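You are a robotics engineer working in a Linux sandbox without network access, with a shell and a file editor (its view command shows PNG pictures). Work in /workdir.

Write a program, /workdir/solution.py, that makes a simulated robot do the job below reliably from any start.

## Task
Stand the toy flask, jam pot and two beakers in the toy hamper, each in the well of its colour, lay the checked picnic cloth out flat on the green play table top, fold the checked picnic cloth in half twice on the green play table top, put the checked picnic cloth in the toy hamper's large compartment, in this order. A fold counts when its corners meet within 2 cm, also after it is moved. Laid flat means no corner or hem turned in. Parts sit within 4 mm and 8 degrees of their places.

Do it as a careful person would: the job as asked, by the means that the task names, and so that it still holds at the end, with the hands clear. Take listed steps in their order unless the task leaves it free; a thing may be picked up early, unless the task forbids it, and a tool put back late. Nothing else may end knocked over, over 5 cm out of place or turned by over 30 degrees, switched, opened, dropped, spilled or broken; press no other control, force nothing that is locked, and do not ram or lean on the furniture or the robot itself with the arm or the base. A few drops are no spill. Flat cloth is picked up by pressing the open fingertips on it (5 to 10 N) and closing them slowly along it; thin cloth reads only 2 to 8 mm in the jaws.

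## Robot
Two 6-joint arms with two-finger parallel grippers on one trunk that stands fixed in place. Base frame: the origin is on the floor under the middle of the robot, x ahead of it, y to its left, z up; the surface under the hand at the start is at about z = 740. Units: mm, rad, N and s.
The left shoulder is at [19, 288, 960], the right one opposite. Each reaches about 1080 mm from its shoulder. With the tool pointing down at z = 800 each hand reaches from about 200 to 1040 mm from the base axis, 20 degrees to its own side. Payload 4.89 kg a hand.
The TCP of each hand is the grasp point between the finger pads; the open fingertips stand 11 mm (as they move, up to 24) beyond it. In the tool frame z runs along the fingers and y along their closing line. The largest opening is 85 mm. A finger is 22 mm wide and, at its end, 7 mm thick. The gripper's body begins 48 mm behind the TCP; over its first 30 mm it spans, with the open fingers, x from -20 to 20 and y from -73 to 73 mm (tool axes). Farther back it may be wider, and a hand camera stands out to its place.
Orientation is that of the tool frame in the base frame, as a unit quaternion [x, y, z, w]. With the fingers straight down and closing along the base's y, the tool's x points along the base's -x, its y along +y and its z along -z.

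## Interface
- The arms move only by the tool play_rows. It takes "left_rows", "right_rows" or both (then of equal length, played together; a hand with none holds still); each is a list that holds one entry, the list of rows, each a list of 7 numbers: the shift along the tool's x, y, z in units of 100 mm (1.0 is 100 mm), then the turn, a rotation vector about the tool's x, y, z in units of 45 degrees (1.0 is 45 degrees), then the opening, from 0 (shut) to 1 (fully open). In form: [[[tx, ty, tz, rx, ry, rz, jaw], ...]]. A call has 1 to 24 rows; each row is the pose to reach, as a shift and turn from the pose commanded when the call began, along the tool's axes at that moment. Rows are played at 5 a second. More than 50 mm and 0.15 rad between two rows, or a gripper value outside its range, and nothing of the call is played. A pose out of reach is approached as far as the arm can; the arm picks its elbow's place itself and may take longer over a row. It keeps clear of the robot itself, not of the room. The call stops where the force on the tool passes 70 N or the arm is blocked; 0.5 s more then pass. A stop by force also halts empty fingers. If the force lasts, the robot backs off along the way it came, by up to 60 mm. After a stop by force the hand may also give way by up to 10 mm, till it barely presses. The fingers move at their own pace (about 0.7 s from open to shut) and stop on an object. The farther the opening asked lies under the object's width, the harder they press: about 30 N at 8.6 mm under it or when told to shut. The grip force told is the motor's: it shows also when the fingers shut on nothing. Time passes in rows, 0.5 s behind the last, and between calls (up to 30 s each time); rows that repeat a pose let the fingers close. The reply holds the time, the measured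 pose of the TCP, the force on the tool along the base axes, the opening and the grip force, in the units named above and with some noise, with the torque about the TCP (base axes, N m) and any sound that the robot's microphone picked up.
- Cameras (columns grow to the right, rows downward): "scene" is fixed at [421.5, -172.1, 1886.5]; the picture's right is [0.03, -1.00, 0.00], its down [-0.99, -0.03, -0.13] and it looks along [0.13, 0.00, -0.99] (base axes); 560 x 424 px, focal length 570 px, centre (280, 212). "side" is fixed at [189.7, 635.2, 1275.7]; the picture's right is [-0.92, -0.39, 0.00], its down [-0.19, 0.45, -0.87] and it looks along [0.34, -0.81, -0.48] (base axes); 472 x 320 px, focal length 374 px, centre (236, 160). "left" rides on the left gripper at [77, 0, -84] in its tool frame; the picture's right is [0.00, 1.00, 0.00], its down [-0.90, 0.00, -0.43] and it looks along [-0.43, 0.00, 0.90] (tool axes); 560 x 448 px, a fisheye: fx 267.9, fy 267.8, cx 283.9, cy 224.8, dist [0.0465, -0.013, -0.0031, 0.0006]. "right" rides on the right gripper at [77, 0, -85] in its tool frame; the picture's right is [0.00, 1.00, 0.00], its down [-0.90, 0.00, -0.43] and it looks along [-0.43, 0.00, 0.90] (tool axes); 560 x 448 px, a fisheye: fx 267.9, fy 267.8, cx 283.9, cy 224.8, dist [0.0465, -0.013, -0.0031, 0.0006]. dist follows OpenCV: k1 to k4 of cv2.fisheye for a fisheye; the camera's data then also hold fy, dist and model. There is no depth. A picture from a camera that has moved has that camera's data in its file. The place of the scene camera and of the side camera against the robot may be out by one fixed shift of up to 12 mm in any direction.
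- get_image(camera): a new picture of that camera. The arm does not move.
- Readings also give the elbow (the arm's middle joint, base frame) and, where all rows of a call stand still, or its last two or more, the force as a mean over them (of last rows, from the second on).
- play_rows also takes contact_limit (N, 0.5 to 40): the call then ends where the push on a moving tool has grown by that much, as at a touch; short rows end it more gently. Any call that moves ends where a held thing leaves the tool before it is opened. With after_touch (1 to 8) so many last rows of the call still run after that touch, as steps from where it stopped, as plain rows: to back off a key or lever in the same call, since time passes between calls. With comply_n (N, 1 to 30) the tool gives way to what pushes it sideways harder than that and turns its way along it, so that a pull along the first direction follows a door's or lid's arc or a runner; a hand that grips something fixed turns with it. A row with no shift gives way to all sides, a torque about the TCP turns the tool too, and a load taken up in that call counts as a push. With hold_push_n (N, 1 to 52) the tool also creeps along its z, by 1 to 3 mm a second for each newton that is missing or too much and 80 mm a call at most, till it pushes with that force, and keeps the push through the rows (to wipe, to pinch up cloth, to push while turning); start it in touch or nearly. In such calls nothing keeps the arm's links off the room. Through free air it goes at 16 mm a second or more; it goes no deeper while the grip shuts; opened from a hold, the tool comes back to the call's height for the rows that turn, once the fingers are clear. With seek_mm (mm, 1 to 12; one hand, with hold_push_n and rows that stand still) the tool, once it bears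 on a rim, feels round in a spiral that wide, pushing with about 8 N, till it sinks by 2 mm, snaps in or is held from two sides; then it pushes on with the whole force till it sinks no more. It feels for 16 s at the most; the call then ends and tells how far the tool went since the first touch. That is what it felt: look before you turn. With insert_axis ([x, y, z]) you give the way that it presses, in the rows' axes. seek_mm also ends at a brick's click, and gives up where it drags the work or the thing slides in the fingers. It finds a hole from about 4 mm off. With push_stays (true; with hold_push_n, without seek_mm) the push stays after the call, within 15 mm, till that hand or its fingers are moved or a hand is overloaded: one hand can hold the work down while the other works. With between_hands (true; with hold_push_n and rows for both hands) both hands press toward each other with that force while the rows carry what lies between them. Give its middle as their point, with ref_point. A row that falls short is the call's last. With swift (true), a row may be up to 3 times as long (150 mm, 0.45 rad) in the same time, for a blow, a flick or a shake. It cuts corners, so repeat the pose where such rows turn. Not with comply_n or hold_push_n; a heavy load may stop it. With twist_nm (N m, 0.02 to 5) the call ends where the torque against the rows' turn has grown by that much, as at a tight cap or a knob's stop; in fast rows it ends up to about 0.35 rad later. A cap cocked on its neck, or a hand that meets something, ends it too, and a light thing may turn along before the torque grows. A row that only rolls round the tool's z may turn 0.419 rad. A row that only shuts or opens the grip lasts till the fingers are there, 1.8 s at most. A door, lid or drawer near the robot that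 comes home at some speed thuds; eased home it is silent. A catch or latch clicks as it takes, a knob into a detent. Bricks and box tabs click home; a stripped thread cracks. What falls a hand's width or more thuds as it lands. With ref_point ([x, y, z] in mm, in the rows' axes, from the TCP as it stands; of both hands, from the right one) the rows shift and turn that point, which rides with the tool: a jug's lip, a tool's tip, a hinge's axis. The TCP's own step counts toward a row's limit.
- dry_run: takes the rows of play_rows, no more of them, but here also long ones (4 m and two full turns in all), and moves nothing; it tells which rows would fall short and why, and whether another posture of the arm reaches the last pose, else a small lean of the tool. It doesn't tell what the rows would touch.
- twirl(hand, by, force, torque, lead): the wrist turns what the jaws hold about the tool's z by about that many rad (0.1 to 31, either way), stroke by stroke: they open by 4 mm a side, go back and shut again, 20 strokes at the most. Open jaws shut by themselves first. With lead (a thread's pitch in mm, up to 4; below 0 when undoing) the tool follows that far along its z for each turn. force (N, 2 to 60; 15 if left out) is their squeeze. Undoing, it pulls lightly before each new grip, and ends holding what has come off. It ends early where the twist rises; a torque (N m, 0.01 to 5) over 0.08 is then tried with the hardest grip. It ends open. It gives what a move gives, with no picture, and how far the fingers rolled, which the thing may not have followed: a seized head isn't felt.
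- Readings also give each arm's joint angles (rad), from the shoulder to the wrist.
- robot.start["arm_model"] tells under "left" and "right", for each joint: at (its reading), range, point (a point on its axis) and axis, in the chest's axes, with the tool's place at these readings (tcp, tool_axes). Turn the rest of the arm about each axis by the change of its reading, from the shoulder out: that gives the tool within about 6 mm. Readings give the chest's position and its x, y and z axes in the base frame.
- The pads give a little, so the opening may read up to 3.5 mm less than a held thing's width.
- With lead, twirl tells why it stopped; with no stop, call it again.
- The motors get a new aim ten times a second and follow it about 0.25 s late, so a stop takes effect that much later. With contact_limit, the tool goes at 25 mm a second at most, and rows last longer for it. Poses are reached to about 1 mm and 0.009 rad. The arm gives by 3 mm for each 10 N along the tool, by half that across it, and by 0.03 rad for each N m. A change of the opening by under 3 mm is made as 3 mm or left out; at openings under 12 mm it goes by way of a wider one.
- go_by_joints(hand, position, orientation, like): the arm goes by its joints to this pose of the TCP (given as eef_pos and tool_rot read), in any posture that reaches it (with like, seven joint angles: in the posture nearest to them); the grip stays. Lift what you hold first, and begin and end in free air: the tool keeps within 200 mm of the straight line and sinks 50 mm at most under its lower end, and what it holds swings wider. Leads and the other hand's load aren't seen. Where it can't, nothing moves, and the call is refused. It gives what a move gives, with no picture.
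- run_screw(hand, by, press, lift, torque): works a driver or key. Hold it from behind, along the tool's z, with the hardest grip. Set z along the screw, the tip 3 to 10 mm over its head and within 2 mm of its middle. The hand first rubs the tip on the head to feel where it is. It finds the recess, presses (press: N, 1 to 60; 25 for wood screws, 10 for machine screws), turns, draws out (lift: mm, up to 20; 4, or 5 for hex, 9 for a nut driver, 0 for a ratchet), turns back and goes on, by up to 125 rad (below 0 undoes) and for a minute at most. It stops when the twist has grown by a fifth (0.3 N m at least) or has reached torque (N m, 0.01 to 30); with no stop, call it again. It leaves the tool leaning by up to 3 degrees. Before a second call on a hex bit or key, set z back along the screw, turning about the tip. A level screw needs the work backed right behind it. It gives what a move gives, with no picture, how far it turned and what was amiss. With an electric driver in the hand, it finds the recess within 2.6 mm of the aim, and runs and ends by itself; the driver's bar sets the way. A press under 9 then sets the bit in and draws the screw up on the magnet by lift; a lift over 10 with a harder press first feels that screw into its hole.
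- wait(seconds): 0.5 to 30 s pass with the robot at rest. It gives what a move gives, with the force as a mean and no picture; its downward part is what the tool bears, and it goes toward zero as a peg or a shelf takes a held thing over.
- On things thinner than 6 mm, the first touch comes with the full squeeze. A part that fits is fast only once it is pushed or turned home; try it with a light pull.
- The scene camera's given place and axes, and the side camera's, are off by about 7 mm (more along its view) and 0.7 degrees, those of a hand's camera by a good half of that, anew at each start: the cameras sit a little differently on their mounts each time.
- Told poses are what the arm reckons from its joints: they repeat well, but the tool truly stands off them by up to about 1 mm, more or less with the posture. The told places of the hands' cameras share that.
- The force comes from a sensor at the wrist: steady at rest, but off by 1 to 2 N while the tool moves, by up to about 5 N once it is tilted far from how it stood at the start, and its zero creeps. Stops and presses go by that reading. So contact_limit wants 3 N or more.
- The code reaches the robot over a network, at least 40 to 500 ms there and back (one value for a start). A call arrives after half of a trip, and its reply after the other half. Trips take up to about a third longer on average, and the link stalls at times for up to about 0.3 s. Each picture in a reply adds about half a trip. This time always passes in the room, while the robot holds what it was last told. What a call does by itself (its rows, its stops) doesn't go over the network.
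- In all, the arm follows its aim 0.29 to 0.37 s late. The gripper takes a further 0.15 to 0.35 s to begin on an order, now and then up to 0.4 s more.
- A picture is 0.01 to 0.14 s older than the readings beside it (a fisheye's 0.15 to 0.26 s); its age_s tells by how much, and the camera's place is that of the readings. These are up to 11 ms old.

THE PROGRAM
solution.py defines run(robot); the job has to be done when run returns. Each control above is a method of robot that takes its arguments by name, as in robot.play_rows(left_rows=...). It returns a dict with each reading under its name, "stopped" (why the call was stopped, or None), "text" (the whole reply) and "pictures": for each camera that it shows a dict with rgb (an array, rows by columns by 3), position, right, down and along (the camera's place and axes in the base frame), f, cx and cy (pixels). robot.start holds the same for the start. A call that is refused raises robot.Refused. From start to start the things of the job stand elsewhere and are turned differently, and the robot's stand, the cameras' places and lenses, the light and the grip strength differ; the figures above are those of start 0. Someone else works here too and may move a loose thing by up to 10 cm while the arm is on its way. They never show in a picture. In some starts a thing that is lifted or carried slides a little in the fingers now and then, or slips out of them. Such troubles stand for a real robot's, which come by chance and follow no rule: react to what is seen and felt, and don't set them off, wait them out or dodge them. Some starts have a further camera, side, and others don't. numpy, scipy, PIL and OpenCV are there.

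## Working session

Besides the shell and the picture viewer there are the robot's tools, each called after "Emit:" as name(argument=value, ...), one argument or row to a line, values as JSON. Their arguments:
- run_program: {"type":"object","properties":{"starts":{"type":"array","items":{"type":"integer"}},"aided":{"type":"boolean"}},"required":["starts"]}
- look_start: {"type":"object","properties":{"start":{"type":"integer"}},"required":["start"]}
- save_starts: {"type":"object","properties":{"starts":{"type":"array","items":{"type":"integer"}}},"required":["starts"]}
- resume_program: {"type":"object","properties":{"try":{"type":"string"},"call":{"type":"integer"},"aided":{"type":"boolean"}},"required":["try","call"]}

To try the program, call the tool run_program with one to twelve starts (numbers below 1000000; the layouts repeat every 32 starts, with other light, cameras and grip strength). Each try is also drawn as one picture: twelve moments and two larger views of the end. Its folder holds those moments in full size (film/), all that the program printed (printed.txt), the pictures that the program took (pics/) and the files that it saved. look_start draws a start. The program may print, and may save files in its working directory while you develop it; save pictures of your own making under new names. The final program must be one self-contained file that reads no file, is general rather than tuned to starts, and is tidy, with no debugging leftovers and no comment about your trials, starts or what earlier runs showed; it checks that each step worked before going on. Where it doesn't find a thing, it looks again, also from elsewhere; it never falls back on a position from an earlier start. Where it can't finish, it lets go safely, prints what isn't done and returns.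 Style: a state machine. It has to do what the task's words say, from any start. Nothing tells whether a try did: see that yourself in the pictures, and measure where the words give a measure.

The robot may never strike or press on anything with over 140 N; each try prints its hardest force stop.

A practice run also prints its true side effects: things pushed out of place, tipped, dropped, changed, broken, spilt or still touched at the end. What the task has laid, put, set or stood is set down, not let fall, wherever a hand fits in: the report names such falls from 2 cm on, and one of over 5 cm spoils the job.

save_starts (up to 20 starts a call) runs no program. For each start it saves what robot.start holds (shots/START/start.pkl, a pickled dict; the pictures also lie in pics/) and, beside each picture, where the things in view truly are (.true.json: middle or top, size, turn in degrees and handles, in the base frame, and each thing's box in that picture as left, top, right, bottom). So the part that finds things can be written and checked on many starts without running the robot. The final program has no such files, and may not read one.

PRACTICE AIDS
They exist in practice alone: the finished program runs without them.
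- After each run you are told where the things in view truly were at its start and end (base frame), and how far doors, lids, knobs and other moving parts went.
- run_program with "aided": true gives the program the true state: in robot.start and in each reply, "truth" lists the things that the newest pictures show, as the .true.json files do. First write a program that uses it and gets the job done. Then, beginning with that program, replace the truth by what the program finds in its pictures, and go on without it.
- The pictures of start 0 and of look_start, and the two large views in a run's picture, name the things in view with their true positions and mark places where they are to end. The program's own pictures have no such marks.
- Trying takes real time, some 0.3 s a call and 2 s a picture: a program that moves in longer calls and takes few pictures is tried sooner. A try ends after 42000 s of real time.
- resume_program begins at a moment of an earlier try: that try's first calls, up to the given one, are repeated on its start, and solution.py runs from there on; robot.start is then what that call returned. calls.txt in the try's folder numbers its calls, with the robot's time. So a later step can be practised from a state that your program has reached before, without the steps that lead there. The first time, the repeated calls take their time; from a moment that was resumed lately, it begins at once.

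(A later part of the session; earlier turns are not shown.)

```bash
cd /workdir; ls; ls dev; wc -l solution.py dev/p?_*.py; ls runs | tail -15
```

```text
__pycache__
dev
dev_017
dev_028
dev_032
dev_035
dev_038
dev_039
dev_040
dev_041
dev_043
dev_044
dev_045
dev_046
dev_047
dev_048
pics
runs
shots
solution.py
start0
L.sh
_e.py
_rs.py
a1.py
a10.py
a11.py
a12.py
a13.py
a14.py
a15.py
a2.py
a3.py
a4.py
a5.py
a6.py
a7.py
a8.py
a9.py
b.sh
bl.py
ch.py
cl.png
clean.sh
col.py
crop.py
cw.py
dr.py
dry.py
dz.py
e.py
e1.py
e2.py
e3.py
e4.py
e5.py
ear.py
ed.py
ed10.py
ed11.py
ed12.py
ed13.py
ed14.py
ed15.py
ed16.py
ed17.py
ed18.py
ed2.py
ed3.py
ed4.py
ed5.py
ed6.py
ed7.py
ed8.py
ed9.py
f1.py
f2.py
f3.py
f4.py
f5.py
f6.py
f7.py
f8.py
fake.py
fe.py
fe2.py
fe3.py
fit1.py
fit2.py
flat.py
geo.py
h1.py
h10.py
h11.py
h2.py
h3.py
h4.py
h5.py
h6.py
h7.py
h8.py
h9.py
held.py
hems.py
hems2.py
hf.py
hf1.py
hl.py
hm.py
hook.py
hv.py
lc.sh
ld.py
lg.py
lib0.py
lib1.py
lim.py
ls1.py
lz.py
m.png
m2.png
me.py
me2.py
mo.py
mont.py
mp.py
n1.py
nb.py
ob.py
old
p1_base.py
p2_vision.py
p3_toys.py
p4_cloth.py
p5_plan.py
p6_job.py
pk.py
pp.py
pz.py
r0.py
r1.py
r2.py
r3.py
r335.py
r341.py
r353.py
r4.py
rp.py
rs.py
sc0.png
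sc1.png
sim.py
simx.py
st.py
sum.py
t1.py
t10.py
t11.py
t12.py
t13.py
t2.py
tr.py
tx.py
unused.py
v2.py
vc.py
vs.py
w1.py
w2.py
w3.py
why.py
x1.py
x10.py
x11.py
x12.py
x13.py
x2.py
x3.py
x4.py
x5.py
x9.py
zc.py
zp.py
  2293 solution.py
   320 dev/p1_base.py
   134 dev/p2_vision.py
   190 dev/p3_toys.py
   211 dev/p4_cloth.py
   500 dev/p5_plan.py
   975 dev/p6_job.py
  4623 total
047_start347
047_start350
047_start353
048_start356
048_start359
048_start362
048_start365
048_start368
048_start371
048_start374
048_start377
048_start380
048_start383
048_start386
048_start389
```

```bash
cd /workdir; cat runs/048_start380/printed.txt | cut -c1-220 | tail -40; echo ------; cat runs/048_start386/printed.txt | cut -c1-220 | tail -50
```

```text
  618 s  slide the folded cloth to the table's edge
  637 s  fold the cloth in half again
  697 s  lay the cloth out flat
  746 s  lay the cloth out flat
  799 s  lay the cloth out flat
  850 s  lay the cloth out flat
  910 s  smooth the cloth
  934 s  smooth the cloth
  951 s  smooth the cloth
  968 s  lay the cloth out flat
 1040 s  smooth the cloth
 1057 s  smooth the cloth
 1077 s  smooth the cloth
 1094 s  smooth the cloth
 1111 s  smooth the cloth
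 1131 s  smooth the cloth
 1148 s  smooth the cloth
 1163 s  turn a corner of the cloth out
 1179 s  lay the cloth out flat
 1231 s  smooth the cloth
While trying to see how the cloth lies: the left hand fell short of its pose
While letting go: the left hand fell short of its pose
While trying to see how the cloth lies: the left hand fell short of its pose
While letting go: the left hand fell short of its pose
While trying to see how the cloth lies: the left hand fell short of its pose
While letting go: the left hand fell short of its pose
While trying to see how the cloth lies: the left hand fell short of its pose
While letting go: the left hand fell short of its pose
While trying to see how the cloth lies: the left hand fell short of its pose
While letting go: the left hand fell short of its pose
While trying to see how the cloth lies: the left hand fell short of its pose
While letting go: the left hand fell short of its pose
While trying to see how the cloth lies: the left hand fell short of its pose
While letting go: the left hand fell short of its pose
While trying to see how the cloth lies: the left hand fell short of its pose
While letting go: the left hand fell short of its pose
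While trying to see how the cloth lies: the left hand fell short of its pose
While letting go: the left hand fell short of its pose
While letting go: the left hand fell short of its pose
Not done: lay the cloth out flat; fold the cloth in half; fold the cloth in half again; put the cloth in the hamper.
------
 1565 s  lay the cloth out flat
 1616 s  smooth the cloth
 1630 s  draw the cloth square
 1644 s  turn a corner of the cloth out
 1658 s  lay the cloth out flat
 1698 s  smooth the cloth
 1715 s  smooth the cloth
 1729 s  smooth the cloth
 1746 s  smooth the cloth
 1760 s  turn a corner of the cloth out
 1773 s  lay the cloth out flat
 1821 s  smooth the cloth
 1838 s  draw the cloth square
 1852 s  fold the cloth in half
 1890 s  slide the folded cloth to the table's edge
While trying to slide the folded cloth to the table's edge: the cloth is out of the hands' reach
 1900 s  slide the folded cloth to the table's edge
While trying to slide the folded cloth to the table's edge: the cloth is out of the hands' reach
 1910 s  slide the folded cloth to the table's edge
While trying to slide the folded cloth to the table's edge: the cloth is out of the hands' reach
 1919 s  lay the cloth out flat
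 1965 s  lay the cloth out flat
 2034 s  lay the cloth out flat
 2091 s  smooth the cloth
 2108 s  lay the cloth out flat
 2148 s  lay the cloth out flat
 2183 s  smooth the cloth
 2197 s  turn a corner of the cloth out
 2211 s  draw the cloth square
 2225 s  fold the cloth in half
 2263 s  slide the folded cloth to the table's edge
While trying to slide the folded cloth to the table's edge: the cloth is out of the hands' reach
 2274 s  slide the folded cloth to the table's edge
While trying to slide the folded cloth to the table's edge: the cloth is out of the hands' reach
 2284 s  slide the folded cloth to the table's edge
While trying to slide the folded cloth to the table's edge: the cloth is out of the hands' reach
 2294 s  lay the cloth out flat
 2335 s  lay the cloth out flat
 2387 s  lay the cloth out flat
 2436 s  lay the cloth out flat
 2478 s  lay the cloth out flat
 2558 s  smooth the cloth
 2572 s  turn a corner of the cloth out
 2586 s  smooth the cloth
 2600 s  turn a corner of the cloth out
 2617 s  draw the cloth square
 2631 s  turn a corner of the cloth out
 2645 s  draw the cloth square
 2659 s  fold the cloth in half
Not done: fold the cloth in half again; put the cloth in the hamper.
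```

```bash
cd /workdir/dev; cat p1_base.py
```

```text
"""Packs the toy hamper: four toys into their wells, then the picnic cloth, laid flat and folded twice.

A state machine (Job) does the work. Each state acts once, and a new look with the right hand's camera decides
which state comes next, so a step that has not worked is done again.

1. The wells give the hamper's place and the camera's mounting error. Each toy is felt into its well.
2. The cloth is hung by one or two corners and drawn down onto the table, at last over the table's edge, which
   combs out its hems. Fingertips then pull out ridges, turn out curled corners and draw it square.
3. Lifted by a ridge along its middle line, it comes down folded in half.
4. It is slid to the table's edge, taken there by its faces and turned over on itself.
5. Taken by its last fold in the same way, it is laid in the large compartment.

Lengths are in mm and angles in rad. Hands are aimed by their tip, the point between the ends of the shut fingers.
"""
from collections import Counter, namedtuple
from contextlib import suppress
from enum import Enum
from functools import cached_property, partial
from itertools import islice, permutations, product

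import cv2
import numpy as np
from scipy.ndimage import gaussian_filter1d
from scipy.optimize import least_squares
from scipy.spatial.transform import Rotation

LEFT, RIGHT = HANDS = ("left", "right")
SIDE = {LEFT: 1.0, RIGHT: -1.0}
UP = np.array([0.0, 0.0, 1.0])
LEVEL_AXES = np.eye(3)[:2]

# The robot
TIP = 24.0
FULL_OPENING = 85.0
FINGER_HALF_WIDTH = 11.0
ARM_GIVE = 0.33
ARM_BASE = {LEFT: np.array([60.0, 420.0, 960.0]), RIGHT: np.array([60.0, -420.0, 960.0])}
UPPER_ARM, FOREARM, WRIST_LINK, WRIST_OFFSET, WRIST_TO_TIP = 425.0, 392.0, 100.0, 134.0, 266.0
SHORTEST_STRETCH, LONGEST_STRETCH = 200.0, 810.0
WIDEST_ROLL = 2.9
CHEST_HALF = np.array([160.0, 520.0])
CAMERA_MOUNT = np.array([77.0, 0.0, -84.0 - TIP])

# The table, which stands in a corner of the room, with a deeper one to its left
TABLE_Z = 740.0
TABLE_HALF = np.array([250.0, 410.0])
GAP_TO_BACK_WALL, GAP_TO_SIDE_WALL, GAP_TO_SILL, SILL_Z = 5.0, 25.0, -15.0, 855.0
NEIGHBOUR_CORNER = np.array([-355.0, 408.0])
TRAVEL_Z = TABLE_Z + 105

# The hamper, in its own frame
HAMPER_HALF = np.array([130.0, 100.0])
HAMPER_FLOOR_Z, WELL_RIM_Z, HAMPER_RIM_Z = TABLE_Z + 4, TABLE_Z + 18, TABLE_Z + 30
WELL_ROW_X, WELL_RADIUS = -97.0, 18.5
COMPARTMENT, COMPARTMENT_HALF = np.array([31.0, 0.0]), np.array([94.0, 96.0])
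HAMPER_WALLS = [((x, 0), (2, 100)) for x in (-128, -65, 128)] + [((0, y), (130, 2)) for y in (-98, 98)]

# The cloth
CLOTH_SIDE, CHECK_PERIOD = 290.0, 19.7
FOLD_PINCH, CORNER_PINCH, CORNER_INSET = 34.0, 46.0, 35.0
OPEN_END_OVERHANG, FOLD_OVERHANG, GRIP_OFF_EDGE = 18.5, 27.0, 12.5


class Trouble(Exception):
    """A step did not go as planned; the state machine looks again and goes on from what it sees."""


# An outline that makes no sense can also end in an error of the numerical libraries.
SETBACKS = (Trouble, ArithmeticError, IndexError, ValueError, cv2.error)


# ---------------------------------------------------------------------------------------- geometry

def norm(v):
    return np.sqrt(np.sum(np.square(v), axis=-1))


def unit(v):
    v = np.asarray(v, float)
    return v / np.maximum(norm(v), 1e-9)[..., None]


def at(point, z):
    """The point, or the points, put at height z."""
    x, y = np.moveaxis(np.asarray(point, float)[..., :2], -1, 0)
    return np.stack(np.broadcast_arrays(x, y, z), axis=-1)


def heading(angle):
    return np.stack([np.cos(angle), np.sin(angle)], axis=-1)


def bearing(v):
    return np.arctan2(v[..., 1], v[..., 0])


def left_of(v):
    return np.stack([-v[..., 1], v[..., 0]], axis=-1)


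def wrap(angle):
    return (angle + np.pi) % (2 * np.pi) - np.pi


def ramp(value, low, high):
    return np.clip((value - low) / (high - low), 0.0, 1.0)


def turn(vector):
    """The matrix, or the matrices, of the rotation vector."""
    vector = np.array(vector, float)
    return Rotation.from_rotvec(vector.reshape(-1, 3)).as_matrix().reshape(vector.shape + (3,))


def spaced(polygon, spacing, measured=None):
    """Points at even steps round the polygon; the steps may be measured on another picture of it."""
    measured = polygon if measured is None else measured
    lengths = np.concatenate([[0.0], np.cumsum(norm(np.roll(measured, -1, axis=0) - measured))])
    steps = np.arange(0.0, lengths[-1], spacing)
    return np.column_stack([np.interp(steps, lengths, [*column, column[0]]) for column in np.transpose(polygon)])


def side_middles(polygon):
    return (polygon + np.roll(polygon, -1, axis=0)) / 2


class Frame(namedtuple("Frame", "origin yaw")):
    """Level axes with x along the heading yaw and y to the left of it."""

    def world(self, local):
        local, ahead = np.asarray(local, float), heading(self.yaw)
        return self.origin + local[..., :1] * ahead + local[..., 1:2] * left_of(ahead)

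    def local(self, world):
        offset, ahead = np.asarray(world, float)[..., :2] - self.origin, heading(self.yaw)
        return np.stack([offset @ ahead, offset @ left_of(ahead)], axis=-1)

    def beyond(self, half, world):
        """How far the points lie outside the rectangle of that half size; below zero inside it."""
        return np.max(np.abs(self.local(world)) - half, axis=-1)


def rotated(v, angle):
    return Frame(np.zeros(2), angle).world(v)


# ---------------------------------------------------------------------------------------- the arms

class Pose:
    """A hand's pose and opening, or an array of them.

    With no lean the fingers point down and close across the heading yaw. The lean is a level vector: the way
    that the fingers are swung and the angle of that swing.
    """

    def __init__(self, tip, yaw, lean=(0.0, 0.0), opening=FULL_OPENING):
        columns = [*np.moveaxis(np.asarray(tip, float), -1, 0), yaw, *np.moveaxis(np.asarray(lean), -1, 0), opening]
        self.numbers = np.stack(np.broadcast_arrays(*columns), axis=-1)
        self.tip, self.yaw, self.lean, self.opening = self.split(self.numbers)

    @staticmethod
    def split(numbers):
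        return numbers[..., :3], numbers[..., 3], numbers[..., 4:6], numbers[..., 6]

    def __getitem__(self, index):
        return Pose(*self.split(self.numbers[index]))

    def but(self, **changes):
        return Pose(**{"tip": self.tip, "yaw": self.yaw, "lean": self.lean, "opening": self.opening, **changes})

    def shifted(self, shift):
        return self.but(tip=self.tip + shift)

    @cached_property
    def rot(self):
        ahead = heading(self.yaw)
        upright = np.stack([at(-ahead, 0.0), at(left_of(ahead), 0.0), at(0 * ahead, -1.0)], axis=-1)
        return turn(at(-left_of(self.lean), 0.0)) @ upright

    @property
    def lower_fingertip(self):
        drawn_back = 13 * (self.opening / FULL_OPENING) ** 2
        return self.tip + self.rot @ (0.0, -np.sign(self.rot[2, 1]) * self.opening / 2, -drawn_back)


PARKED = {LEFT: Pose((500, 440, 980), -0.6), RIGHT: Pose((520, -370, 1000), 0.3)}


def shifted(station, shifts):
    return {hand: pose.shifted(shifts[hand]) for hand, pose in station.items()}


def path_through(poses, stations, step):
    """Row by row, the poses by hand that lead straight from each station to the next."""
    rows = {hand: [] for hand in poses}
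    for station in stations:
        goals = {hand: station.get(hand, pose) for hand, pose in poses.items()}
        shift, swing, lean, _ = Pose.split(np.array([goals[hand].numbers - poses[hand].numbers for hand in poses]))
        count = int(np.ceil(max(1.0, *(norm(shift) / step), *((np.abs(swing) + norm(lean)) / 0.13))))
        for hand, goal in goals.items():
            rows[hand].append(np.linspace(poses[hand].but(opening=goal.opening).numbers, goal.numbers, count + 1)[1:])
        poses = goals
    return {hand: Pose(*Pose.split(np.vstack(rows[hand]))) for hand in poses}


class Posture:
    """Where an arm's links are when its hand has a given pose, as a chain of balls."""

    # Finger balls: distance behind the tip, offset when shut, and offset for each mm of opening
    FINGERS = ((14, 3, 0.5), (58, 22, 0.35), (87, 42, 0.12))
    RADII = np.array([13, 13, 18, 18, 23, 23, 24, 25, 40, 42, 46, 52, 50, 52, 50, 56, 48, 46, 50, 66,
                      100, 80, 80, 75, 105], float)
    FINGERTIPS, HAND, HAND_AND_WRIST = 4, 11, 16

    def __init__(self, hand, pose):
        base, tip = ARM_BASE[hand], pose.tip
        across, closing, along = np.moveaxis(pose.rot, -1, 0)
        centre = tip - WRIST_TO_TIP * along
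        distance = np.maximum(norm((centre - base)[..., :2]), WRIST_OFFSET + 1)
        angle = bearing(centre - base) + SIDE[hand] * np.arcsin(WRIST_OFFSET / distance)
        out, inward = at(heading(angle), 0.0), at(-SIDE[hand] * left_of(heading(angle)), 0.0)

        def raised(line):
            return unit(UP * np.sum(line * out, axis=-1, keepdims=True) - out * line[..., 2:])

        link = raised(along)
        second = centre - WRIST_LINK * link
        first = second - WRIST_OFFSET * inward
        stretch, line = norm(first - base), unit(first - base)
        reach = np.minimum((UPPER_ARM ** 2 - FOREARM ** 2 + stretch ** 2) / (2 * stretch), UPPER_ARM)[..., None]
        elbow = base + reach * line + np.sqrt(UPPER_ARM ** 2 - reach ** 2) * raised(line)
        roll = np.arctan2(np.sum(link * closing, axis=-1), -np.sum(link * across, axis=-1))
        roll = angle - pose.yaw + wrap(roll - angle + pose.yaw)
        self.slack = np.min([stretch - SHORTEST_STRETCH, LONGEST_STRETCH - stretch, 100 * (WIDEST_ROLL - np.abs(roll)),
                             300 * (0.92 - np.abs(np.sum(along * inward, axis=-1)))], axis=0)
        self.balls = np.stack([
            *(tip - back * along + way * (shut + gain * pose.opening[..., None]) * closing
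              for back, shut, gain in self.FINGERS for way in (1, -1)),
            tip + pose.rot @ CAMERA_MOUNT, tip + 50 * across - 138 * along,
            *(tip - back * along for back in (112, 160, 210)),
            centre, (centre + second) / 2, second, (first + second) / 2, first,
            *(first + (elbow - first) * part for part in (0.25, 0.5, 0.75, 1.0)),
            *(elbow + WRIST_OFFSET * inward + (base - elbow) * part for part in (0.0, 0.25, 0.5, 0.75, 1.0)),
        ], axis=-2)


def gap_between(balls, others, first=0):
    """The room between two arms, from that ball on."""
    distances = norm(balls[..., first:, None, :] - others[..., None, first:, :])
    return np.min(distances - Posture.RADII[first:, None] - Posture.RADII[first:], axis=(-2, -1))


class Arms:
    """The robot's controls in terms of poses in the base frame."""

    ROWS_IN_A_CALL = 24

    def __init__(self, robot):
        self.robot = robot
        self.readings = dict(robot.start)
        self.asked = {hand: min(self.width(hand), FULL_OPENING) for hand in HANDS}
        self.mount_error = np.zeros(6)

    def rot(self, hand):
        return Rotation.from_quat(self.readings[hand + "_tool_rot"]).as_matrix()

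    def tcp(self, hand):
        return np.array(self.readings[hand + "_eef_pos"], float)

    def width(self, hand):
        return float(self.readings[hand + "_width"])

    def pose(self, hand):
        rot, joints = self.rot(hand), self.readings[hand + "_joint angles"]
        lean = unit(rot[:2, 2]) * np.arccos(np.clip(-rot[2, 2], -1, 1))
        yaw, rough_yaw = bearing(-turn(at(left_of(lean), 0.0)) @ rot[:, 0]), SIDE[hand] * (joints[-1] - joints[0])
        return Pose(self.tcp(hand) + TIP * rot[:, 2], rough_yaw + wrap(yaw - rough_yaw), lean, self.asked[hand])

    def poses(self, hands=HANDS):
        return {hand: self.pose(hand) for hand in hands}

    def look(self, camera=RIGHT):
        picture = self.robot.get_image(camera=camera)["pictures"][camera]
        return View(picture, self.mount_error if camera == RIGHT else np.zeros(6))

    def move(self, *stations, step=42.0, hold=0, **options):
        """Goes through the stations, each a Pose by hand, and stays for so many rows; tells of a touch."""
        poses = self.poses([hand for hand in HANDS if any(hand in station for station in stations)])
        path = path_through(poses, [*stations, *[{}] * hold], step)
        for first in range(0, len(next(iter(path.values())).tip), self.ROWS_IN_A_CALL):
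            if first and "hold_push_n" in options:
                path = {hand: rows.shifted((self.pose(hand).tip - rows.tip[first - 1]) * UP)
                        for hand, rows in path.items()}
            if self.play({hand: rows[first:first + self.ROWS_IN_A_CALL] for hand, rows in path.items()}, options):
                return True
        return False

    def play(self, path, options):
        try:
            reply = self.robot.play_rows(**{hand + "_rows": [self.rows(hand, path[hand])] for hand in path}, **options)
        except self.robot.Refused as refusal:
            raise Trouble(f"a move was refused: {refusal}") from refusal
        self.readings.update(reply)
        self.asked.update({hand: float(rows.opening[-1]) for hand, rows in path.items()})
        why = reply["stopped"]
        if why and "contact_limit" in options and "as was asked" in why:
            return True
        if why:
            raise Trouble(why)
        for hand, rows in path.items():
            off = norm(self.pose(hand).tip - rows.tip[-1]) + 150 * np.linalg.norm(self.rot(hand) - rows.rot[-1])
            if off > 14 and "hold_push_n" not in options:
                raise Trouble(f"the {hand} hand fell short of its pose")
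        return False

    def rows(self, hand, poses):
        rot = self.rot(hand)
        shifts = (poses.tip - TIP * poses.rot[..., 2] - self.tcp(hand)) @ rot
        turns = Rotation.from_matrix(rot.T @ poses.rot).as_rotvec()
        return np.column_stack([shifts / 100, turns / (np.pi / 4), poses.opening / FULL_OPENING]).round(5).tolist()
```

```bash
cd /workdir/dev; sed -n 1,480p p6_job.py
```

```text
# ---------------------------------------------------------------------------------------- the job

class State(Enum):
    SURVEY = "find the table and the hamper"
    STAND_TOYS = "stand the toys in their wells"
    SEE_CLOTH = "see how the cloth lies"
    LAY_FLAT = "lay the cloth out flat"
    SMOOTH = "smooth the cloth"
    UNCURL = "turn a corner of the cloth out"
    SQUARE_UP = "draw the cloth square"
    FOLD_ONCE = "fold the cloth in half"
    SLIDE = "slide the folded cloth to the table's edge"
    FOLD_TWICE = "fold the cloth in half again"
    PACK = "put the cloth in the hamper"
    CHECK = "make sure that the hamper is packed"
    DONE = "done"


class HeldToy(namedtuple("HeldToy", "toy foot axis")):
    """A toy in the right hand: its foot and its axis in the tool's axes, from the tip."""

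    @classmethod
    def of(cls, sighting, pose):
        return cls(sighting.toy, (sighting.level(0) - pose.tip) @ pose.rot, sighting.axis @ pose.rot)

    def seen_from(self, pose):
        axis = pose.rot @ self.axis
        return Sighting(self.toy, pose.tip + pose.rot @ self.foot + axis * self.toy.height / 2, axis)

    def standing(self, foot, yaw, tilt=0.0):
        """The hand's pose, or poses, that hold the toy with its foot there, upright or tilted."""
        lean = np.arctan2(-self.axis[0], -self.axis[2])
        pose = Pose(foot, yaw, (lean - np.sign(lean) * tilt) * heading(yaw), 2 * self.toy.radius - 5)
        return pose.shifted(-pose.rot @ self.foot)

    def lying(self, spot, top_bearing):
        """The hand's pose, or poses, that lay the toy on its side at the spot."""
        return self.standing(spot + self.toy.radius * UP, wrap(top_bearing + np.pi * (self.axis[0] > 0)), np.pi / 2)


class Job:
    """The state machine: each state's method looks, acts once and returns the next state."""

    MOST_VISITS = {State.SURVEY: 8, State.STAND_TOYS: 30, State.SEE_CLOTH: 420, State.LAY_FLAT: 64, State.SMOOTH: 150,
                   State.UNCURL: 90, State.SQUARE_UP: 50, State.FOLD_ONCE: 16, State.SLIDE: 70, State.FOLD_TWICE: 14,
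                   State.PACK: 14, State.CHECK: 14}
    MOST_TROUBLES_IN_A_ROW, TROUBLES_BEFORE_REFOLDING = 9, 3
    TOY_CARRY_Z = TABLE_Z + 63
    # Where to look for toys: a spot in the hamper's frame, the hand's yaw and how far aslant the camera looks
    LOOKOUTS = (((20, -180), 1.57, 0.42), ((0, 0), 0.1, 0.1), ((40, -180), 0.0, 0.42), ((190, -40), 0.0, 0.3),
                ((-40, -420), 0.0, 0.3), ((180, -420), 0.0, 0.3), ((0, 0), 1.57, 0.42))

    def __init__(self, robot):
        self.arms = Arms(robot)
        self.first_views = [View(picture, np.zeros(6))
                            for name, picture in robot.start["pictures"].items() if name != "side"]
        self.room = self.cloth = self.cloth_place = None
        self.toy_taken_at, self.toys_taken = None, set()
        self.tried, self.shares, self.smoothed, self.uncurled = [], [], [], []
        self.times_squared, self.folds_begun, self.cloth_steps_done, self.crease_side = 0, 0, 0, 0.0
        self.overrun, self.lengths = -1.0, None
        self.visits = Counter()

    def work(self):
        state, troubles = State.SURVEY, Counter()
        while state is not State.DONE:
            self.visits[state] += 1
            if self.visits[state] > self.MOST_VISITS[state] or troubles[state] >= self.MOST_TROUBLES_IN_A_ROW:
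                break
            if state is not State.SEE_CLOTH:
                print(f"{self.arms.readings['time_s']:5.0f} s  {state.value}")
            try:
                troubles[state], state = 0, getattr(self, state.name.lower())()
            except SETBACKS as trouble:
                print(f"While trying to {state.value}: {trouble}")
                self.let_go()
                if state not in (State.SURVEY, State.STAND_TOYS):
                    troubles[state] += 1
                    if troubles[state] % self.TROUBLES_BEFORE_REFOLDING == 0:
                        self.folds_begun = 0
                    state = State.SEE_CLOTH
        self.let_go()

    def steps_left(self):
        toys_stand = self.room and len(self.room.stood) == len(TOYS)
        cloth_steps = [State.LAY_FLAT, State.FOLD_ONCE, State.FOLD_TWICE, State.PACK]
        return [State.STAND_TOYS] * (not toys_stand) + cloth_steps[self.cloth_steps_done:]

    # ------------------------------------------------------------------------------------ moving about

    def travel(self, goals, height=TRAVEL_Z):
        stations = self.room.way(self.arms.poses(), goals, height)
        if stations is None:
            raise Trouble("there is no free way for the hands")
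        self.arms.move(*stations)

    def look_at(self, point, *viewpoint):
        self.travel({LEFT: PARKED[LEFT], RIGHT: self.room.viewpoint(point, *viewpoint)})
        return self.arms.look()

    def lift(self, hands, height, opening):
        """Opens the hands, so that neither finger sinks, and draws them back along their fingers."""
        poses = {hand: pose.but(opening=opening).shifted(max(opening - pose.opening, 0) / 2 * abs(pose.rot[2, 1]) * UP)
                 for hand, pose in self.arms.poses(hands).items()}
        drawn_back = {hand: pose.shifted(-height * pose.rot[:, 2]) for hand, pose in poses.items()}
        with suppress(Trouble):
            self.arms.move(poses, {}, drawn_back, step=20)

    def let_go(self):
        """Puts down whatever the hands hold and takes them out of the way."""
        for step in (self.put_toy_back, self.put_cloth_down, self.open_hands, self.park):
            try:
                if self.room:
                    step()
            except SETBACKS as trouble:
                print(f"While letting go: {trouble}")

    def open_hands(self):
        shut = [hand for hand in HANDS if self.arms.asked[hand] < 40]
        if shut:
            self.lift(shut, 20, 44.0)

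    def park(self):
        for _ in range(4):
            if not self.room.way(self.arms.poses(), PARKED, TRAVEL_Z):
                self.arms.move(self.room.way_apart(self.arms.poses()))
        self.travel(PARKED)

    # ------------------------------------------------------------------------------------ the room

    def survey(self):
        """Finds the table and the hamper, and from the wells how the right camera sits on its mount."""
        views, self.first_views = self.first_views or [self.arms.look(name) for name in ("scene", *HANDS)], None
        table = find_table(views)
        hampers = [(view, find_hamper(view, table)) for view in views] if table else []
        hampers = [(norm(view.position - at(found.origin, TABLE_Z)), found) for view, found in hampers if found]
        if not hampers:
            self.arms.move({hand: pose.shifted((-25, 25, 25)) for hand, pose in self.arms.poses().items()})
            raise Trouble("the table and the hamper are not in sight")
        self.room = room = Room(table, min(hampers, key=lambda entry: entry[0])[1])
        sights, farther = [], 15 * (self.visits[State.SURVEY] - 1)
        for spot, distance, yaw in (((WELL_ROW_X, 0), 215, -0.4), ((WELL_ROW_X, 0), 215, 1.9), ((0, -60), 340, 1.57)):
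            view = self.look_at(at(room.hamper.world(spot), WELL_RIM_Z), distance + farther, yaw)
            room.hamper = find_hamper(view, table) or room.hamper
            sights.append((view, room.hamper))
        self.arms.mount_error, room.hamper = calibrate(sights, room.hamper)
        overview = self.look_at(at(table.world((-40, -100)), TABLE_Z), 440)
        closer = find_table([overview, *(view for view, _ in sights)])
        room.table = closer if closer and norm(closer.origin - table.origin) < 50 else table
        KEEP.update(cal=self.arms.mount_error, hamper=tuple(room.hamper))  #DBG
        return State.STAND_TOYS

    def follow_hamper(self, view):
        """Takes over the hamper's place from its wells, else from its outline; tells whether it was moved far."""
        room = self.room
        wells = {toy: find_well(view, toy, room.hamper) for toy in TOYS if toy not in room.stood}
        if all(found is None for found in wells.values()):
            wells = {toy: self.seat_of(toy, view) for toy in room.stood}
        shifts = [found[:2] - room.hamper.world(toy.well) for toy, found in wells.items() if found is not None]
        print("hamper", np.round(shifts, 1).tolist())  #DBG
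        if shifts:
            shift = np.median(shifts, axis=0)
            room.hamper = Frame(room.hamper.origin + shift * ramp(norm(shift), 0.0, 2.0), room.hamper.yaw)
            return False
        seen = find_hamper(view, room.table)
        if seen is None:
            raise Trouble("the hamper is not in sight")
        print("hamper outline", seen.origin - room.hamper.origin, np.degrees(seen.yaw - room.hamper.yaw).round(1))  #DBG
        moved = norm(seen.origin - room.hamper.origin) + 100 * abs(seen.yaw - room.hamper.yaw) > 8
        if moved:
            room.hamper = seen
        return moved

    # ------------------------------------------------------------------------------------ the toys

    def stand_toys(self):
        """Finds the next toy, stands it up if it has fallen, or else puts it in its well."""
        waiting = [toy for toy in TOYS if toy not in self.room.stood]
        if not waiting:
            return State.SEE_CLOTH
        toy = min(waiting, key=lambda toy: self.visits[toy] // 4)
        self.visits[toy] += 1
        if toy not in self.room.loose:
            self.search_toy(toy)
        elif self.room.loose[toy].upright:
            self.put_in_well(self.room.loose.pop(toy))
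        else:
            self.stand_up(self.room.loose.pop(toy))
        return State.STAND_TOYS

    def search_toy(self, wanted):
        """Looks from one place after another till the toy is seen, noting the other toys on the way.

        A toy that has been taken before may stand in its well, which only a view from above tells.
        """
        room, may_be_in_well = self.room, wanted in self.toys_taken
        room.loose = {}
        for spot, yaw, aslant in self.LOOKOUTS:
            view = self.look_at(at(room.hamper.world(spot), WELL_RIM_Z), 330, yaw, aslant)
            if aslant < 0.2:
                self.follow_hamper(view)
                room.stood += [toy for toy in self.toys_taken if toy not in room.stood and self.is_in_well(toy, view)]
                may_be_in_well = False
            seen = {toy: room.loose.get(toy) or find_toy(view, toy, room.table, room.hamper)
                    for toy in TOYS if toy not in room.stood}
            room.loose = {toy: sighting for toy, sighting in seen.items() if sighting}
            if wanted in room.stood or wanted in room.loose and not may_be_in_well:
                return
        raise Trouble(f"the {wanted.name} is not in sight")

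    def seat_of(self, toy, view):
        """The toy's middle, if the view shows it standing in its well; else None."""
        expected = self.room.in_well(toy)
        seen = expected.fitted(view, LEVEL_AXES)
        print("in well", toy.name, norm(seen.middle - expected.middle).round(1), round(seen.likeness(view, view.colour(toy.colour)), 2))  #DBG
        is_there = seen.likeness(view, view.colour(toy.colour)) > 0.55 and expected.solidity(view) > 0.72
        return seen.middle if is_there and norm(seen.middle - expected.middle) < 5 else None

    def is_in_well(self, toy, view):
        return self.seat_of(toy, view) is not None

    def toy_grip(self, sighting, purposes):
        """The best pose to take the toy in, and a function that gives the pose to put it down in once it is held.

        Each purpose gives a choice of such poses for a held toy; the first that can be served is taken.
        """
        room, toy = self.room, sighting.toy
        away = bearing(sighting.middle - ARM_BASE[RIGHT])
        lengthwise = wrap(bearing(sighting.axis) - away + np.array([0, np.pi]))
        turns = np.arange(-2.4, 2.5, 0.2) if sighting.upright else lengthwise
        yaw, lean = (grid.ravel() for grid in np.meshgrid(away + turns, np.arange(-1.1, 1.11, 0.1)))
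        grips = Pose(sighting.level(toy.grip_at), yaw, lean[:, None] * heading(yaw), 2 * toy.radius + 18)
        grips = grips.shifted((10 if sighting.upright else 6) * grips.rot[..., 2])
        slack = np.minimum(room.slack(RIGHT, grips), room.slack(RIGHT, grips.shifted(70 * UP)))
        ideal = np.zeros(2) if sighting.upright else -np.pi / 4 * sighting.axis[:2]
        costs = 2 * norm(grips.lean - ideal) + 0.1 * np.abs(yaw - np.pi / 2) - ramp(slack, 0, 15)
        for places, index in product(purposes, sorted(np.flatnonzero(slack > 0), key=costs.__getitem__)[:80]):
            ends = places(HeldToy.of(sighting, grips[index]))
            free = np.minimum(room.slack(RIGHT, ends.shifted(4 * UP)), room.slack(RIGHT, ends.shifted(60 * UP))) > 0
            if free.any():
                return grips[index], lambda held: places(held)[tuple(np.argwhere(free)[0])]
        raise Trouble(f"the {toy.name} can't be reached")

    def take_toy(self, sighting, *purposes):
        """Takes the toy, looking again from above it and once more before the jaws shut."""
        arms, toy = self.arms, sighting.toy
        for _ in range(3):
            grip, place = self.toy_grip(sighting, purposes)
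            self.travel({RIGHT: grip.shifted(UP * (toy.height - toy.grip_at + 35))})
            seen, sighting = sighting, find_toy(arms.look(), toy, self.room.table, self.room.hamper)
            if sighting is None or sighting.upright != seen.upright:
                raise Trouble(f"the {toy.name} is not where it was")
            if norm(sighting.level(0) - seen.level(0)) < 5:
                break
        grip = grip.shifted(sighting.middle - seen.middle)
        above = grip.but(tip=at(grip.tip, arms.pose(RIGHT).tip[2] - 10))
        touched = arms.move({RIGHT: above}, {RIGHT: grip}, contact_limit=6)
        view = arms.look()
        seen = sighting.fitted(view, LEVEL_AXES)
        print("take", toy.name, "lean %.1f" % norm(grip.lean), seen.middle - sighting.middle, round(seen.likeness(view, view.colour(toy.colour)), 2))  #DBG
        if touched or norm(seen.middle - sighting.middle) > 4 or seen.likeness(view, view.colour(toy.colour)) < 0.5:
            raise Trouble(f"the {toy.name} is not between the jaws")
        self.toy_taken_at = grip.but(opening=2 * toy.radius - 5)
        self.toys_taken.add(toy)
        arms.move({RIGHT: self.toy_taken_at}, hold=2)
        if abs(arms.width(RIGHT) - 2 * toy.radius) > 3.8:
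            raise Trouble(f"the jaws did not shut on the {toy.name}")
        return HeldToy.of(seen.fitted(arms.look(), LEVEL_AXES), arms.pose(RIGHT)), place

    def after_sliding(self, held, view):
        """The held toy as it now sits in the jaws."""
        pose = self.arms.pose(RIGHT)
        seen = held.seen_from(pose).fitted(view, np.eye(3), pose.rot[:, 1])
        if seen.likeness(view, view.colour(held.toy.colour)) < 0.4:
            raise Trouble(f"the {held.toy.name} has shifted in the jaws")
        now = HeldToy.of(seen, pose)
        print("slid", now.foot - held.foot, (now.axis - held.axis)[0] * 57 // 1)  #DBG
        return now if norm((now.foot - held.foot) / (2.0, 2.0, 3.0)) > 1 else held

    def put_in_well(self, sighting):
        arms, room, toy = self.arms, self.room, sighting.toy
        turns = np.array([1.57, 1.3, 1.85, -1.57])
        held, place = self.take_toy(
            sighting, lambda held: held.standing(room.in_well(toy).level(0), room.hamper.yaw + turns))
        above = (self.TOY_CARRY_Z - HAMPER_FLOOR_Z) * UP
        for reach in (1.3, 2.6, 2.0):
            for _ in range(3):
                beside = place(held).shifted(above + at(48 * heading(room.hamper.yaw), 0))
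                self.travel({RIGHT: room.reaching(RIGHT, beside)}, beside.tip[2])
                view = arms.look()
                if not self.follow_hamper(view):
                    break
            held = self.after_sliding(held, view)
            if self.feel_for_well(place(held), above, reach):
                break
        else:
            raise Trouble(f"the {toy.name} does not go into its well")
        self.release_toy()
        if self.is_in_well(toy, arms.look()) or self.is_in_well(toy, self.look_at(room.in_well(toy).middle, 260)):
            room.stood.append(toy)

    def feel_for_well(self, seated, above, reach):
        """Lowers the toy gently, on the spot and then that far round it, till it sinks past the well's rim."""
        arms, rim = self.arms, (WELL_RIM_Z + 5 - HAMPER_FLOOR_Z) * UP
        arms.move({RIGHT: seated.shifted(above)}, {RIGHT: seated.shifted(rim + 4 * UP)}, step=25)
        for offset in (np.zeros(2), *reach * heading(np.arange(5) * 0.8 * np.pi + reach)):
            aim = seated.shifted(at(offset, 0))
            arms.move({RIGHT: aim.shifted(rim)}, {}, {RIGHT: aim.shifted(-6 * UP)}, step=5, contact_limit=4)
            print("set", arms.pose(RIGHT).tip - seated.tip)  #DBG
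            if arms.pose(RIGHT).tip[2] < seated.tip[2] + 7:
                return True
            arms.move({RIGHT: aim.shifted(rim)})
        return False

    def stand_up(self, sighting):
        """Stands a fallen toy on a bare part of the table; where that is out of reach, first lays it more handily."""
        room = self.room
        view = self.look_at(sighting.middle, 260)
        sighting = find_toy(view, sighting.toy, room.table, room.hamper)
        if sighting is None or sighting.upright:
            return
        grid = Map(room.table, TABLE_HALF - 20, 5.0)
        bare = np.pad(view.sample([view.green], grid.points)[0] > 0.5, 1).astype(np.uint8)
        spots = grid.points[::5, ::5][cv2.distanceTransform(bare, cv2.DIST_L2, 3)[1:-1:5, 1:-1:5] * grid.pitch > 55]
        spots = spots[np.argsort(norm(spots - sighting.middle) + norm(spots[:, :2] - HANDY_PLACE))[:12], None]
        yaws = np.array([0.0, 0.6, -0.6, 1.2, -1.2, 1.8, -1.8, 2.4, -2.4])
        homeward = bearing(ARM_BASE[RIGHT] - sighting.middle) + yaws[:5]
        held, place = self.take_toy(sighting, lambda held: held.standing(spots, yaws),
                                    lambda held: held.lying(spots, homeward))
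        self.travel({RIGHT: place(held).shifted(25 * UP)})
        self.toy_taken_at = place(self.after_sliding(held, self.arms.look()))
        self.put_toy_back()

    def put_toy_back(self):
        place, self.toy_taken_at = self.toy_taken_at, None
        if place and self.arms.width(RIGHT) > place.opening + 1:
            if norm((self.arms.pose(RIGHT).tip - place.tip)[:2]) > 15:
                self.travel({RIGHT: place.shifted(20 * UP)}, TRAVEL_Z + 15)
            self.arms.move({RIGHT: place.shifted(6 * UP)}, {RIGHT: place.shifted(-8 * UP)}, step=5, contact_limit=4)
            self.release_toy()

    def release_toy(self):
        self.toy_taken_at = None
        pose = self.arms.pose(RIGHT).but(opening=self.arms.width(RIGHT) + 9)
        self.arms.move({RIGHT: pose}, {}, {RIGHT: pose.shifted(60 * UP)}, step=25)

    # ------------------------------------------------------------------------------------ handling the cloth

    def see_cloth(self):
        """Looks at the cloth and chooses the step that its shape calls for."""
        room = self.room
        self.cloth = cloth = self.find_cloth(360 if self.folds_begun else 440)
        if self.folds_begun == 2 and room.hamper.beyond(HAMPER_HALF, cloth.centre) < 0:
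            return State.CHECK
        for folds in range(self.folds_begun, 0, -1):
            if self.is_folded(cloth, folds) and (self.cloth_steps_done > folds or self.is_neat(cloth, folds)):
                self.cloth_steps_done = 1 + folds
                ready = self.strip().overhang.min() > self.overhang - 5 and self.is_lined_up()
                return (State.FOLD_TWICE, State.PACK)[folds - 1] if ready else State.SLIDE
        self.folds_begun, self.cloth_steps_done = 0, 0
        return self.flattening_step()

    def find_cloth(self, distance):
        """The cloth as it lies now, seen whole from above."""
        room = self.room
        for spot in room.table.world([(-40, -150), (0, 130), (100, -250), (-150, -250), (150, 200)]):
            for _ in range(3):
                view = self.look_at(at(spot if self.cloth_place is None else self.cloth_place, TABLE_Z), distance)
                room.table = find_near_edge(view, room.table)
                cloth = Cloth(view, room.table, room.hamper)
                self.cloth_place = cloth.centre if cloth.seen else None
                print("SEE", TS(), *(("share %.2f" % cloth.share, cloth.whole, cloth.sides.round(), "unev %.1f" % cloth.unevenness) if cloth.seen else ()))  #DBG
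                if not cloth.seen or cloth.whole:
                    break
                distance += 40
            if cloth.seen:
                return cloth
        raise Trouble("the cloth is not in sight")

    def look_beside(self):
        """A second view from a little beside the last one, to tell heights by."""
        poses = self.arms.pose(RIGHT).shifted(at(90 * heading(np.pi * np.array([0.5, -0.5, 1.0, 0.0])), 0))
        self.travel({RIGHT: poses[np.argmax(np.minimum(self.room.slack(RIGHT, poses), 2 * Room.SPARE))]})
        return self.arms.look()

    def holding(self):
        return [hand for hand in HANDS if self.arms.asked[hand] == 0 and self.arms.width(hand) > 0.4]

    def reach_cloth(self, poses):
        """Takes the hands to the cloth and, if it lies spread or folded, makes sure that it is still there."""
        self.travel({**PARKED, **poses})
        if self.cloth.unevenness < 14 and self.cloth.has_moved(self.arms.look()):
            raise Trouble("the cloth has been moved")

    def pinch(self, grips, push, upright=False):
        """Presses the open fingertips on the cloth and shuts them slowly, so that a ridge rises between them.

        For a ridge that stays upright, the jaws clamp it only once the fingertips are just off the table.
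        """
        arms = self.arms
        self.reach_cloth(poses_of(grips))
        for wider in (0, 8, 16):
            opening = wider + float(max(grip.pose.opening for grip in grips.values()))
            if wider:
                arms.move(*({hand: grip.pose.but(opening=opening).shifted(rise * UP) for hand, grip in grips.items()}
                            for rise in (10, 10, 0)))
            openings = [opening] * 5 + list(np.linspace(opening, 12, int(opening) // 6)[1:]) + [0.0] * 2 * (not upright)
            now = arms.poses(grips)
            with suppress(Trouble):
                arms.move(*({hand: now[hand].but(opening=jaw).shifted(grip.shift * (1 - jaw / opening))
                             for hand, grip in grips.items()} for jaw in openings), hold_push_n=push + wider / 4)
            W = [arms.width(hand) for hand in grips]  #DBG
            eased = {hand: pose.shifted((2 + ARM_GIVE * push) * UP) for hand, pose in arms.poses(grips).items()}
            with suppress(Trouble):
                arms.move(eased, {hand: pose.but(opening=0.0) for hand, pose in eased.items()}, step=3, hold=1)
            print("pinched", W, [(hand[0], arms.width(hand), round(arms.pose(hand).tip[2] - 740, 1), round(float(norm(grips[hand].pose.lean)), 1)) for hand in grips])  #DBG
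            grips = {hand: grip for hand, grip in grips.items() if hand not in self.holding()}
            if not grips:
                return
        raise Trouble("the pinch missed the cloth")

    def carry(self, stations, step, **options):
        self.arms.move(*stations, step=step, hold=1, **options)
        if len(self.holding()) < len(stations[0]):
            raise Trouble("the cloth has slipped out of the jaws")

    def open_out(self, outward, stroke):
        """Opens the jaws while they press on the cloth, which spreads the ridge; the hands give way outward."""
        poses, openings = self.arms.poses(outward), np.array([13, 13, 13, 13, 13, 20, 27, 34, 41, 48, 48])
        stations = [{hand: pose.but(opening=jaw).shifted(at(stroke * jaw / openings[-1] * heading(outward[hand]), 0))
                     for hand, pose in poses.items()} for jaw in openings]
        self.arms.move(stations[0], hold=1)
        self.arms.move(*stations[1:], hold_push_n=5)
        print("opened", [(round(self.arms.pose(h).tip[2] - 740, 1), self.arms.readings[h + "_contact_force"][2]) for h in outward])  #DBG
        self.lift(outward, 40, openings[-1])

    def lay(self, plan):
        self.arms.move(*plan.lay[:-1], step=30)
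        self.arms.move(plan.lay[-1], step=8)
        SNAP(self, "laid")  #DBG
        outward = {hand: grip.outward + plan.swing for hand, grip in plan.grips.items()}
        self.tried = [np.array([plan.lay[-1][hand].tip[:2] + 60 * heading(way) for hand, way in outward.items()])]
        self.cloth_place = plan.goal.world((-CLOTH_SIDE / 2, 0))
        self.smoothed, self.uncurled, self.times_squared = [], [], 0
        self.open_out(outward, CORNER_HOLD.stroke)

    def put_cloth_down(self):
        """Lowers lifted cloth onto the table; a hand that has lost its hold goes along."""
        arms, room = self.arms, self.room
        for attempt in range(3):
            poses = arms.poses()
            tips = np.array([poses[hand].tip for hand in self.holding()]).reshape(-1, 3)
            if np.all(tips[:, 2] < TABLE_Z + 25):
                return
            ways = ([{hand: room.reaching(hand, poses[hand].shifted(shift)) for hand in HANDS if arms.asked[hand] == 0}
                     for shift in shifts] for shifts in room.ways_down(tips))
            for stations in islice((way for way in ways if room.is_clear(poses, way)), attempt, attempt + 1):
                self.cloth_place = next(iter(stations[-1].values())).tip[:2]
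                with suppress(Trouble):
                    arms.move(*stations, step=25)

    # ------------------------------------------------------------------------------------ laying it flat

    def lay_flat(self):
        """Hangs the cloth by the corner or the pair of corners that promises the most, and lays it down again."""
        cloth = self.cloth
        self.shares.append(cloth.share)
        stuck = len(self.shares) > 3 and max(self.shares[-3:]) < min(self.shares[-4] + 0.05, 0.85)
        best = (-np.inf,)
        choices = [(promise - self.drawbacks(corners), corners) for promise, corners in self.choices(cloth, stuck)]
        for promise, corners in sorted(choices, key=lambda choice: -choice[0]):
            if promise > best[0]:
                for plan in self.spreading_plans(cloth, corners):
                    best = max(best, (promise - 0.25 * plan.cost, plan, corners), key=lambda entry: entry[0])
        if len(best) == 1:
            raise Trouble("no corner of the cloth can be reached")
        _, plan, corners = best
        print("CHOSE", [(TID(k.point), int(np.degrees(k.angle)), round(k.sureness, 1)) for k in corners], "d %d" % norm(corners[0].point - corners[-1].point), "merit %.1f cost %.1f swing %.1f lead %d" % (best[0], plan.cost, plan.swing, np.degrees(plan.goal.yaw)), "out", [int(np.degrees(wrap(g.outward + plan.swing - plan.goal.yaw))) for g in plan.grips.values()], "of", [(TID(k.point), round(k.sureness, 1)) for k in cloth.corners if k.sureness > .2 or TID(k.point) != "-"])  #DBG
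```

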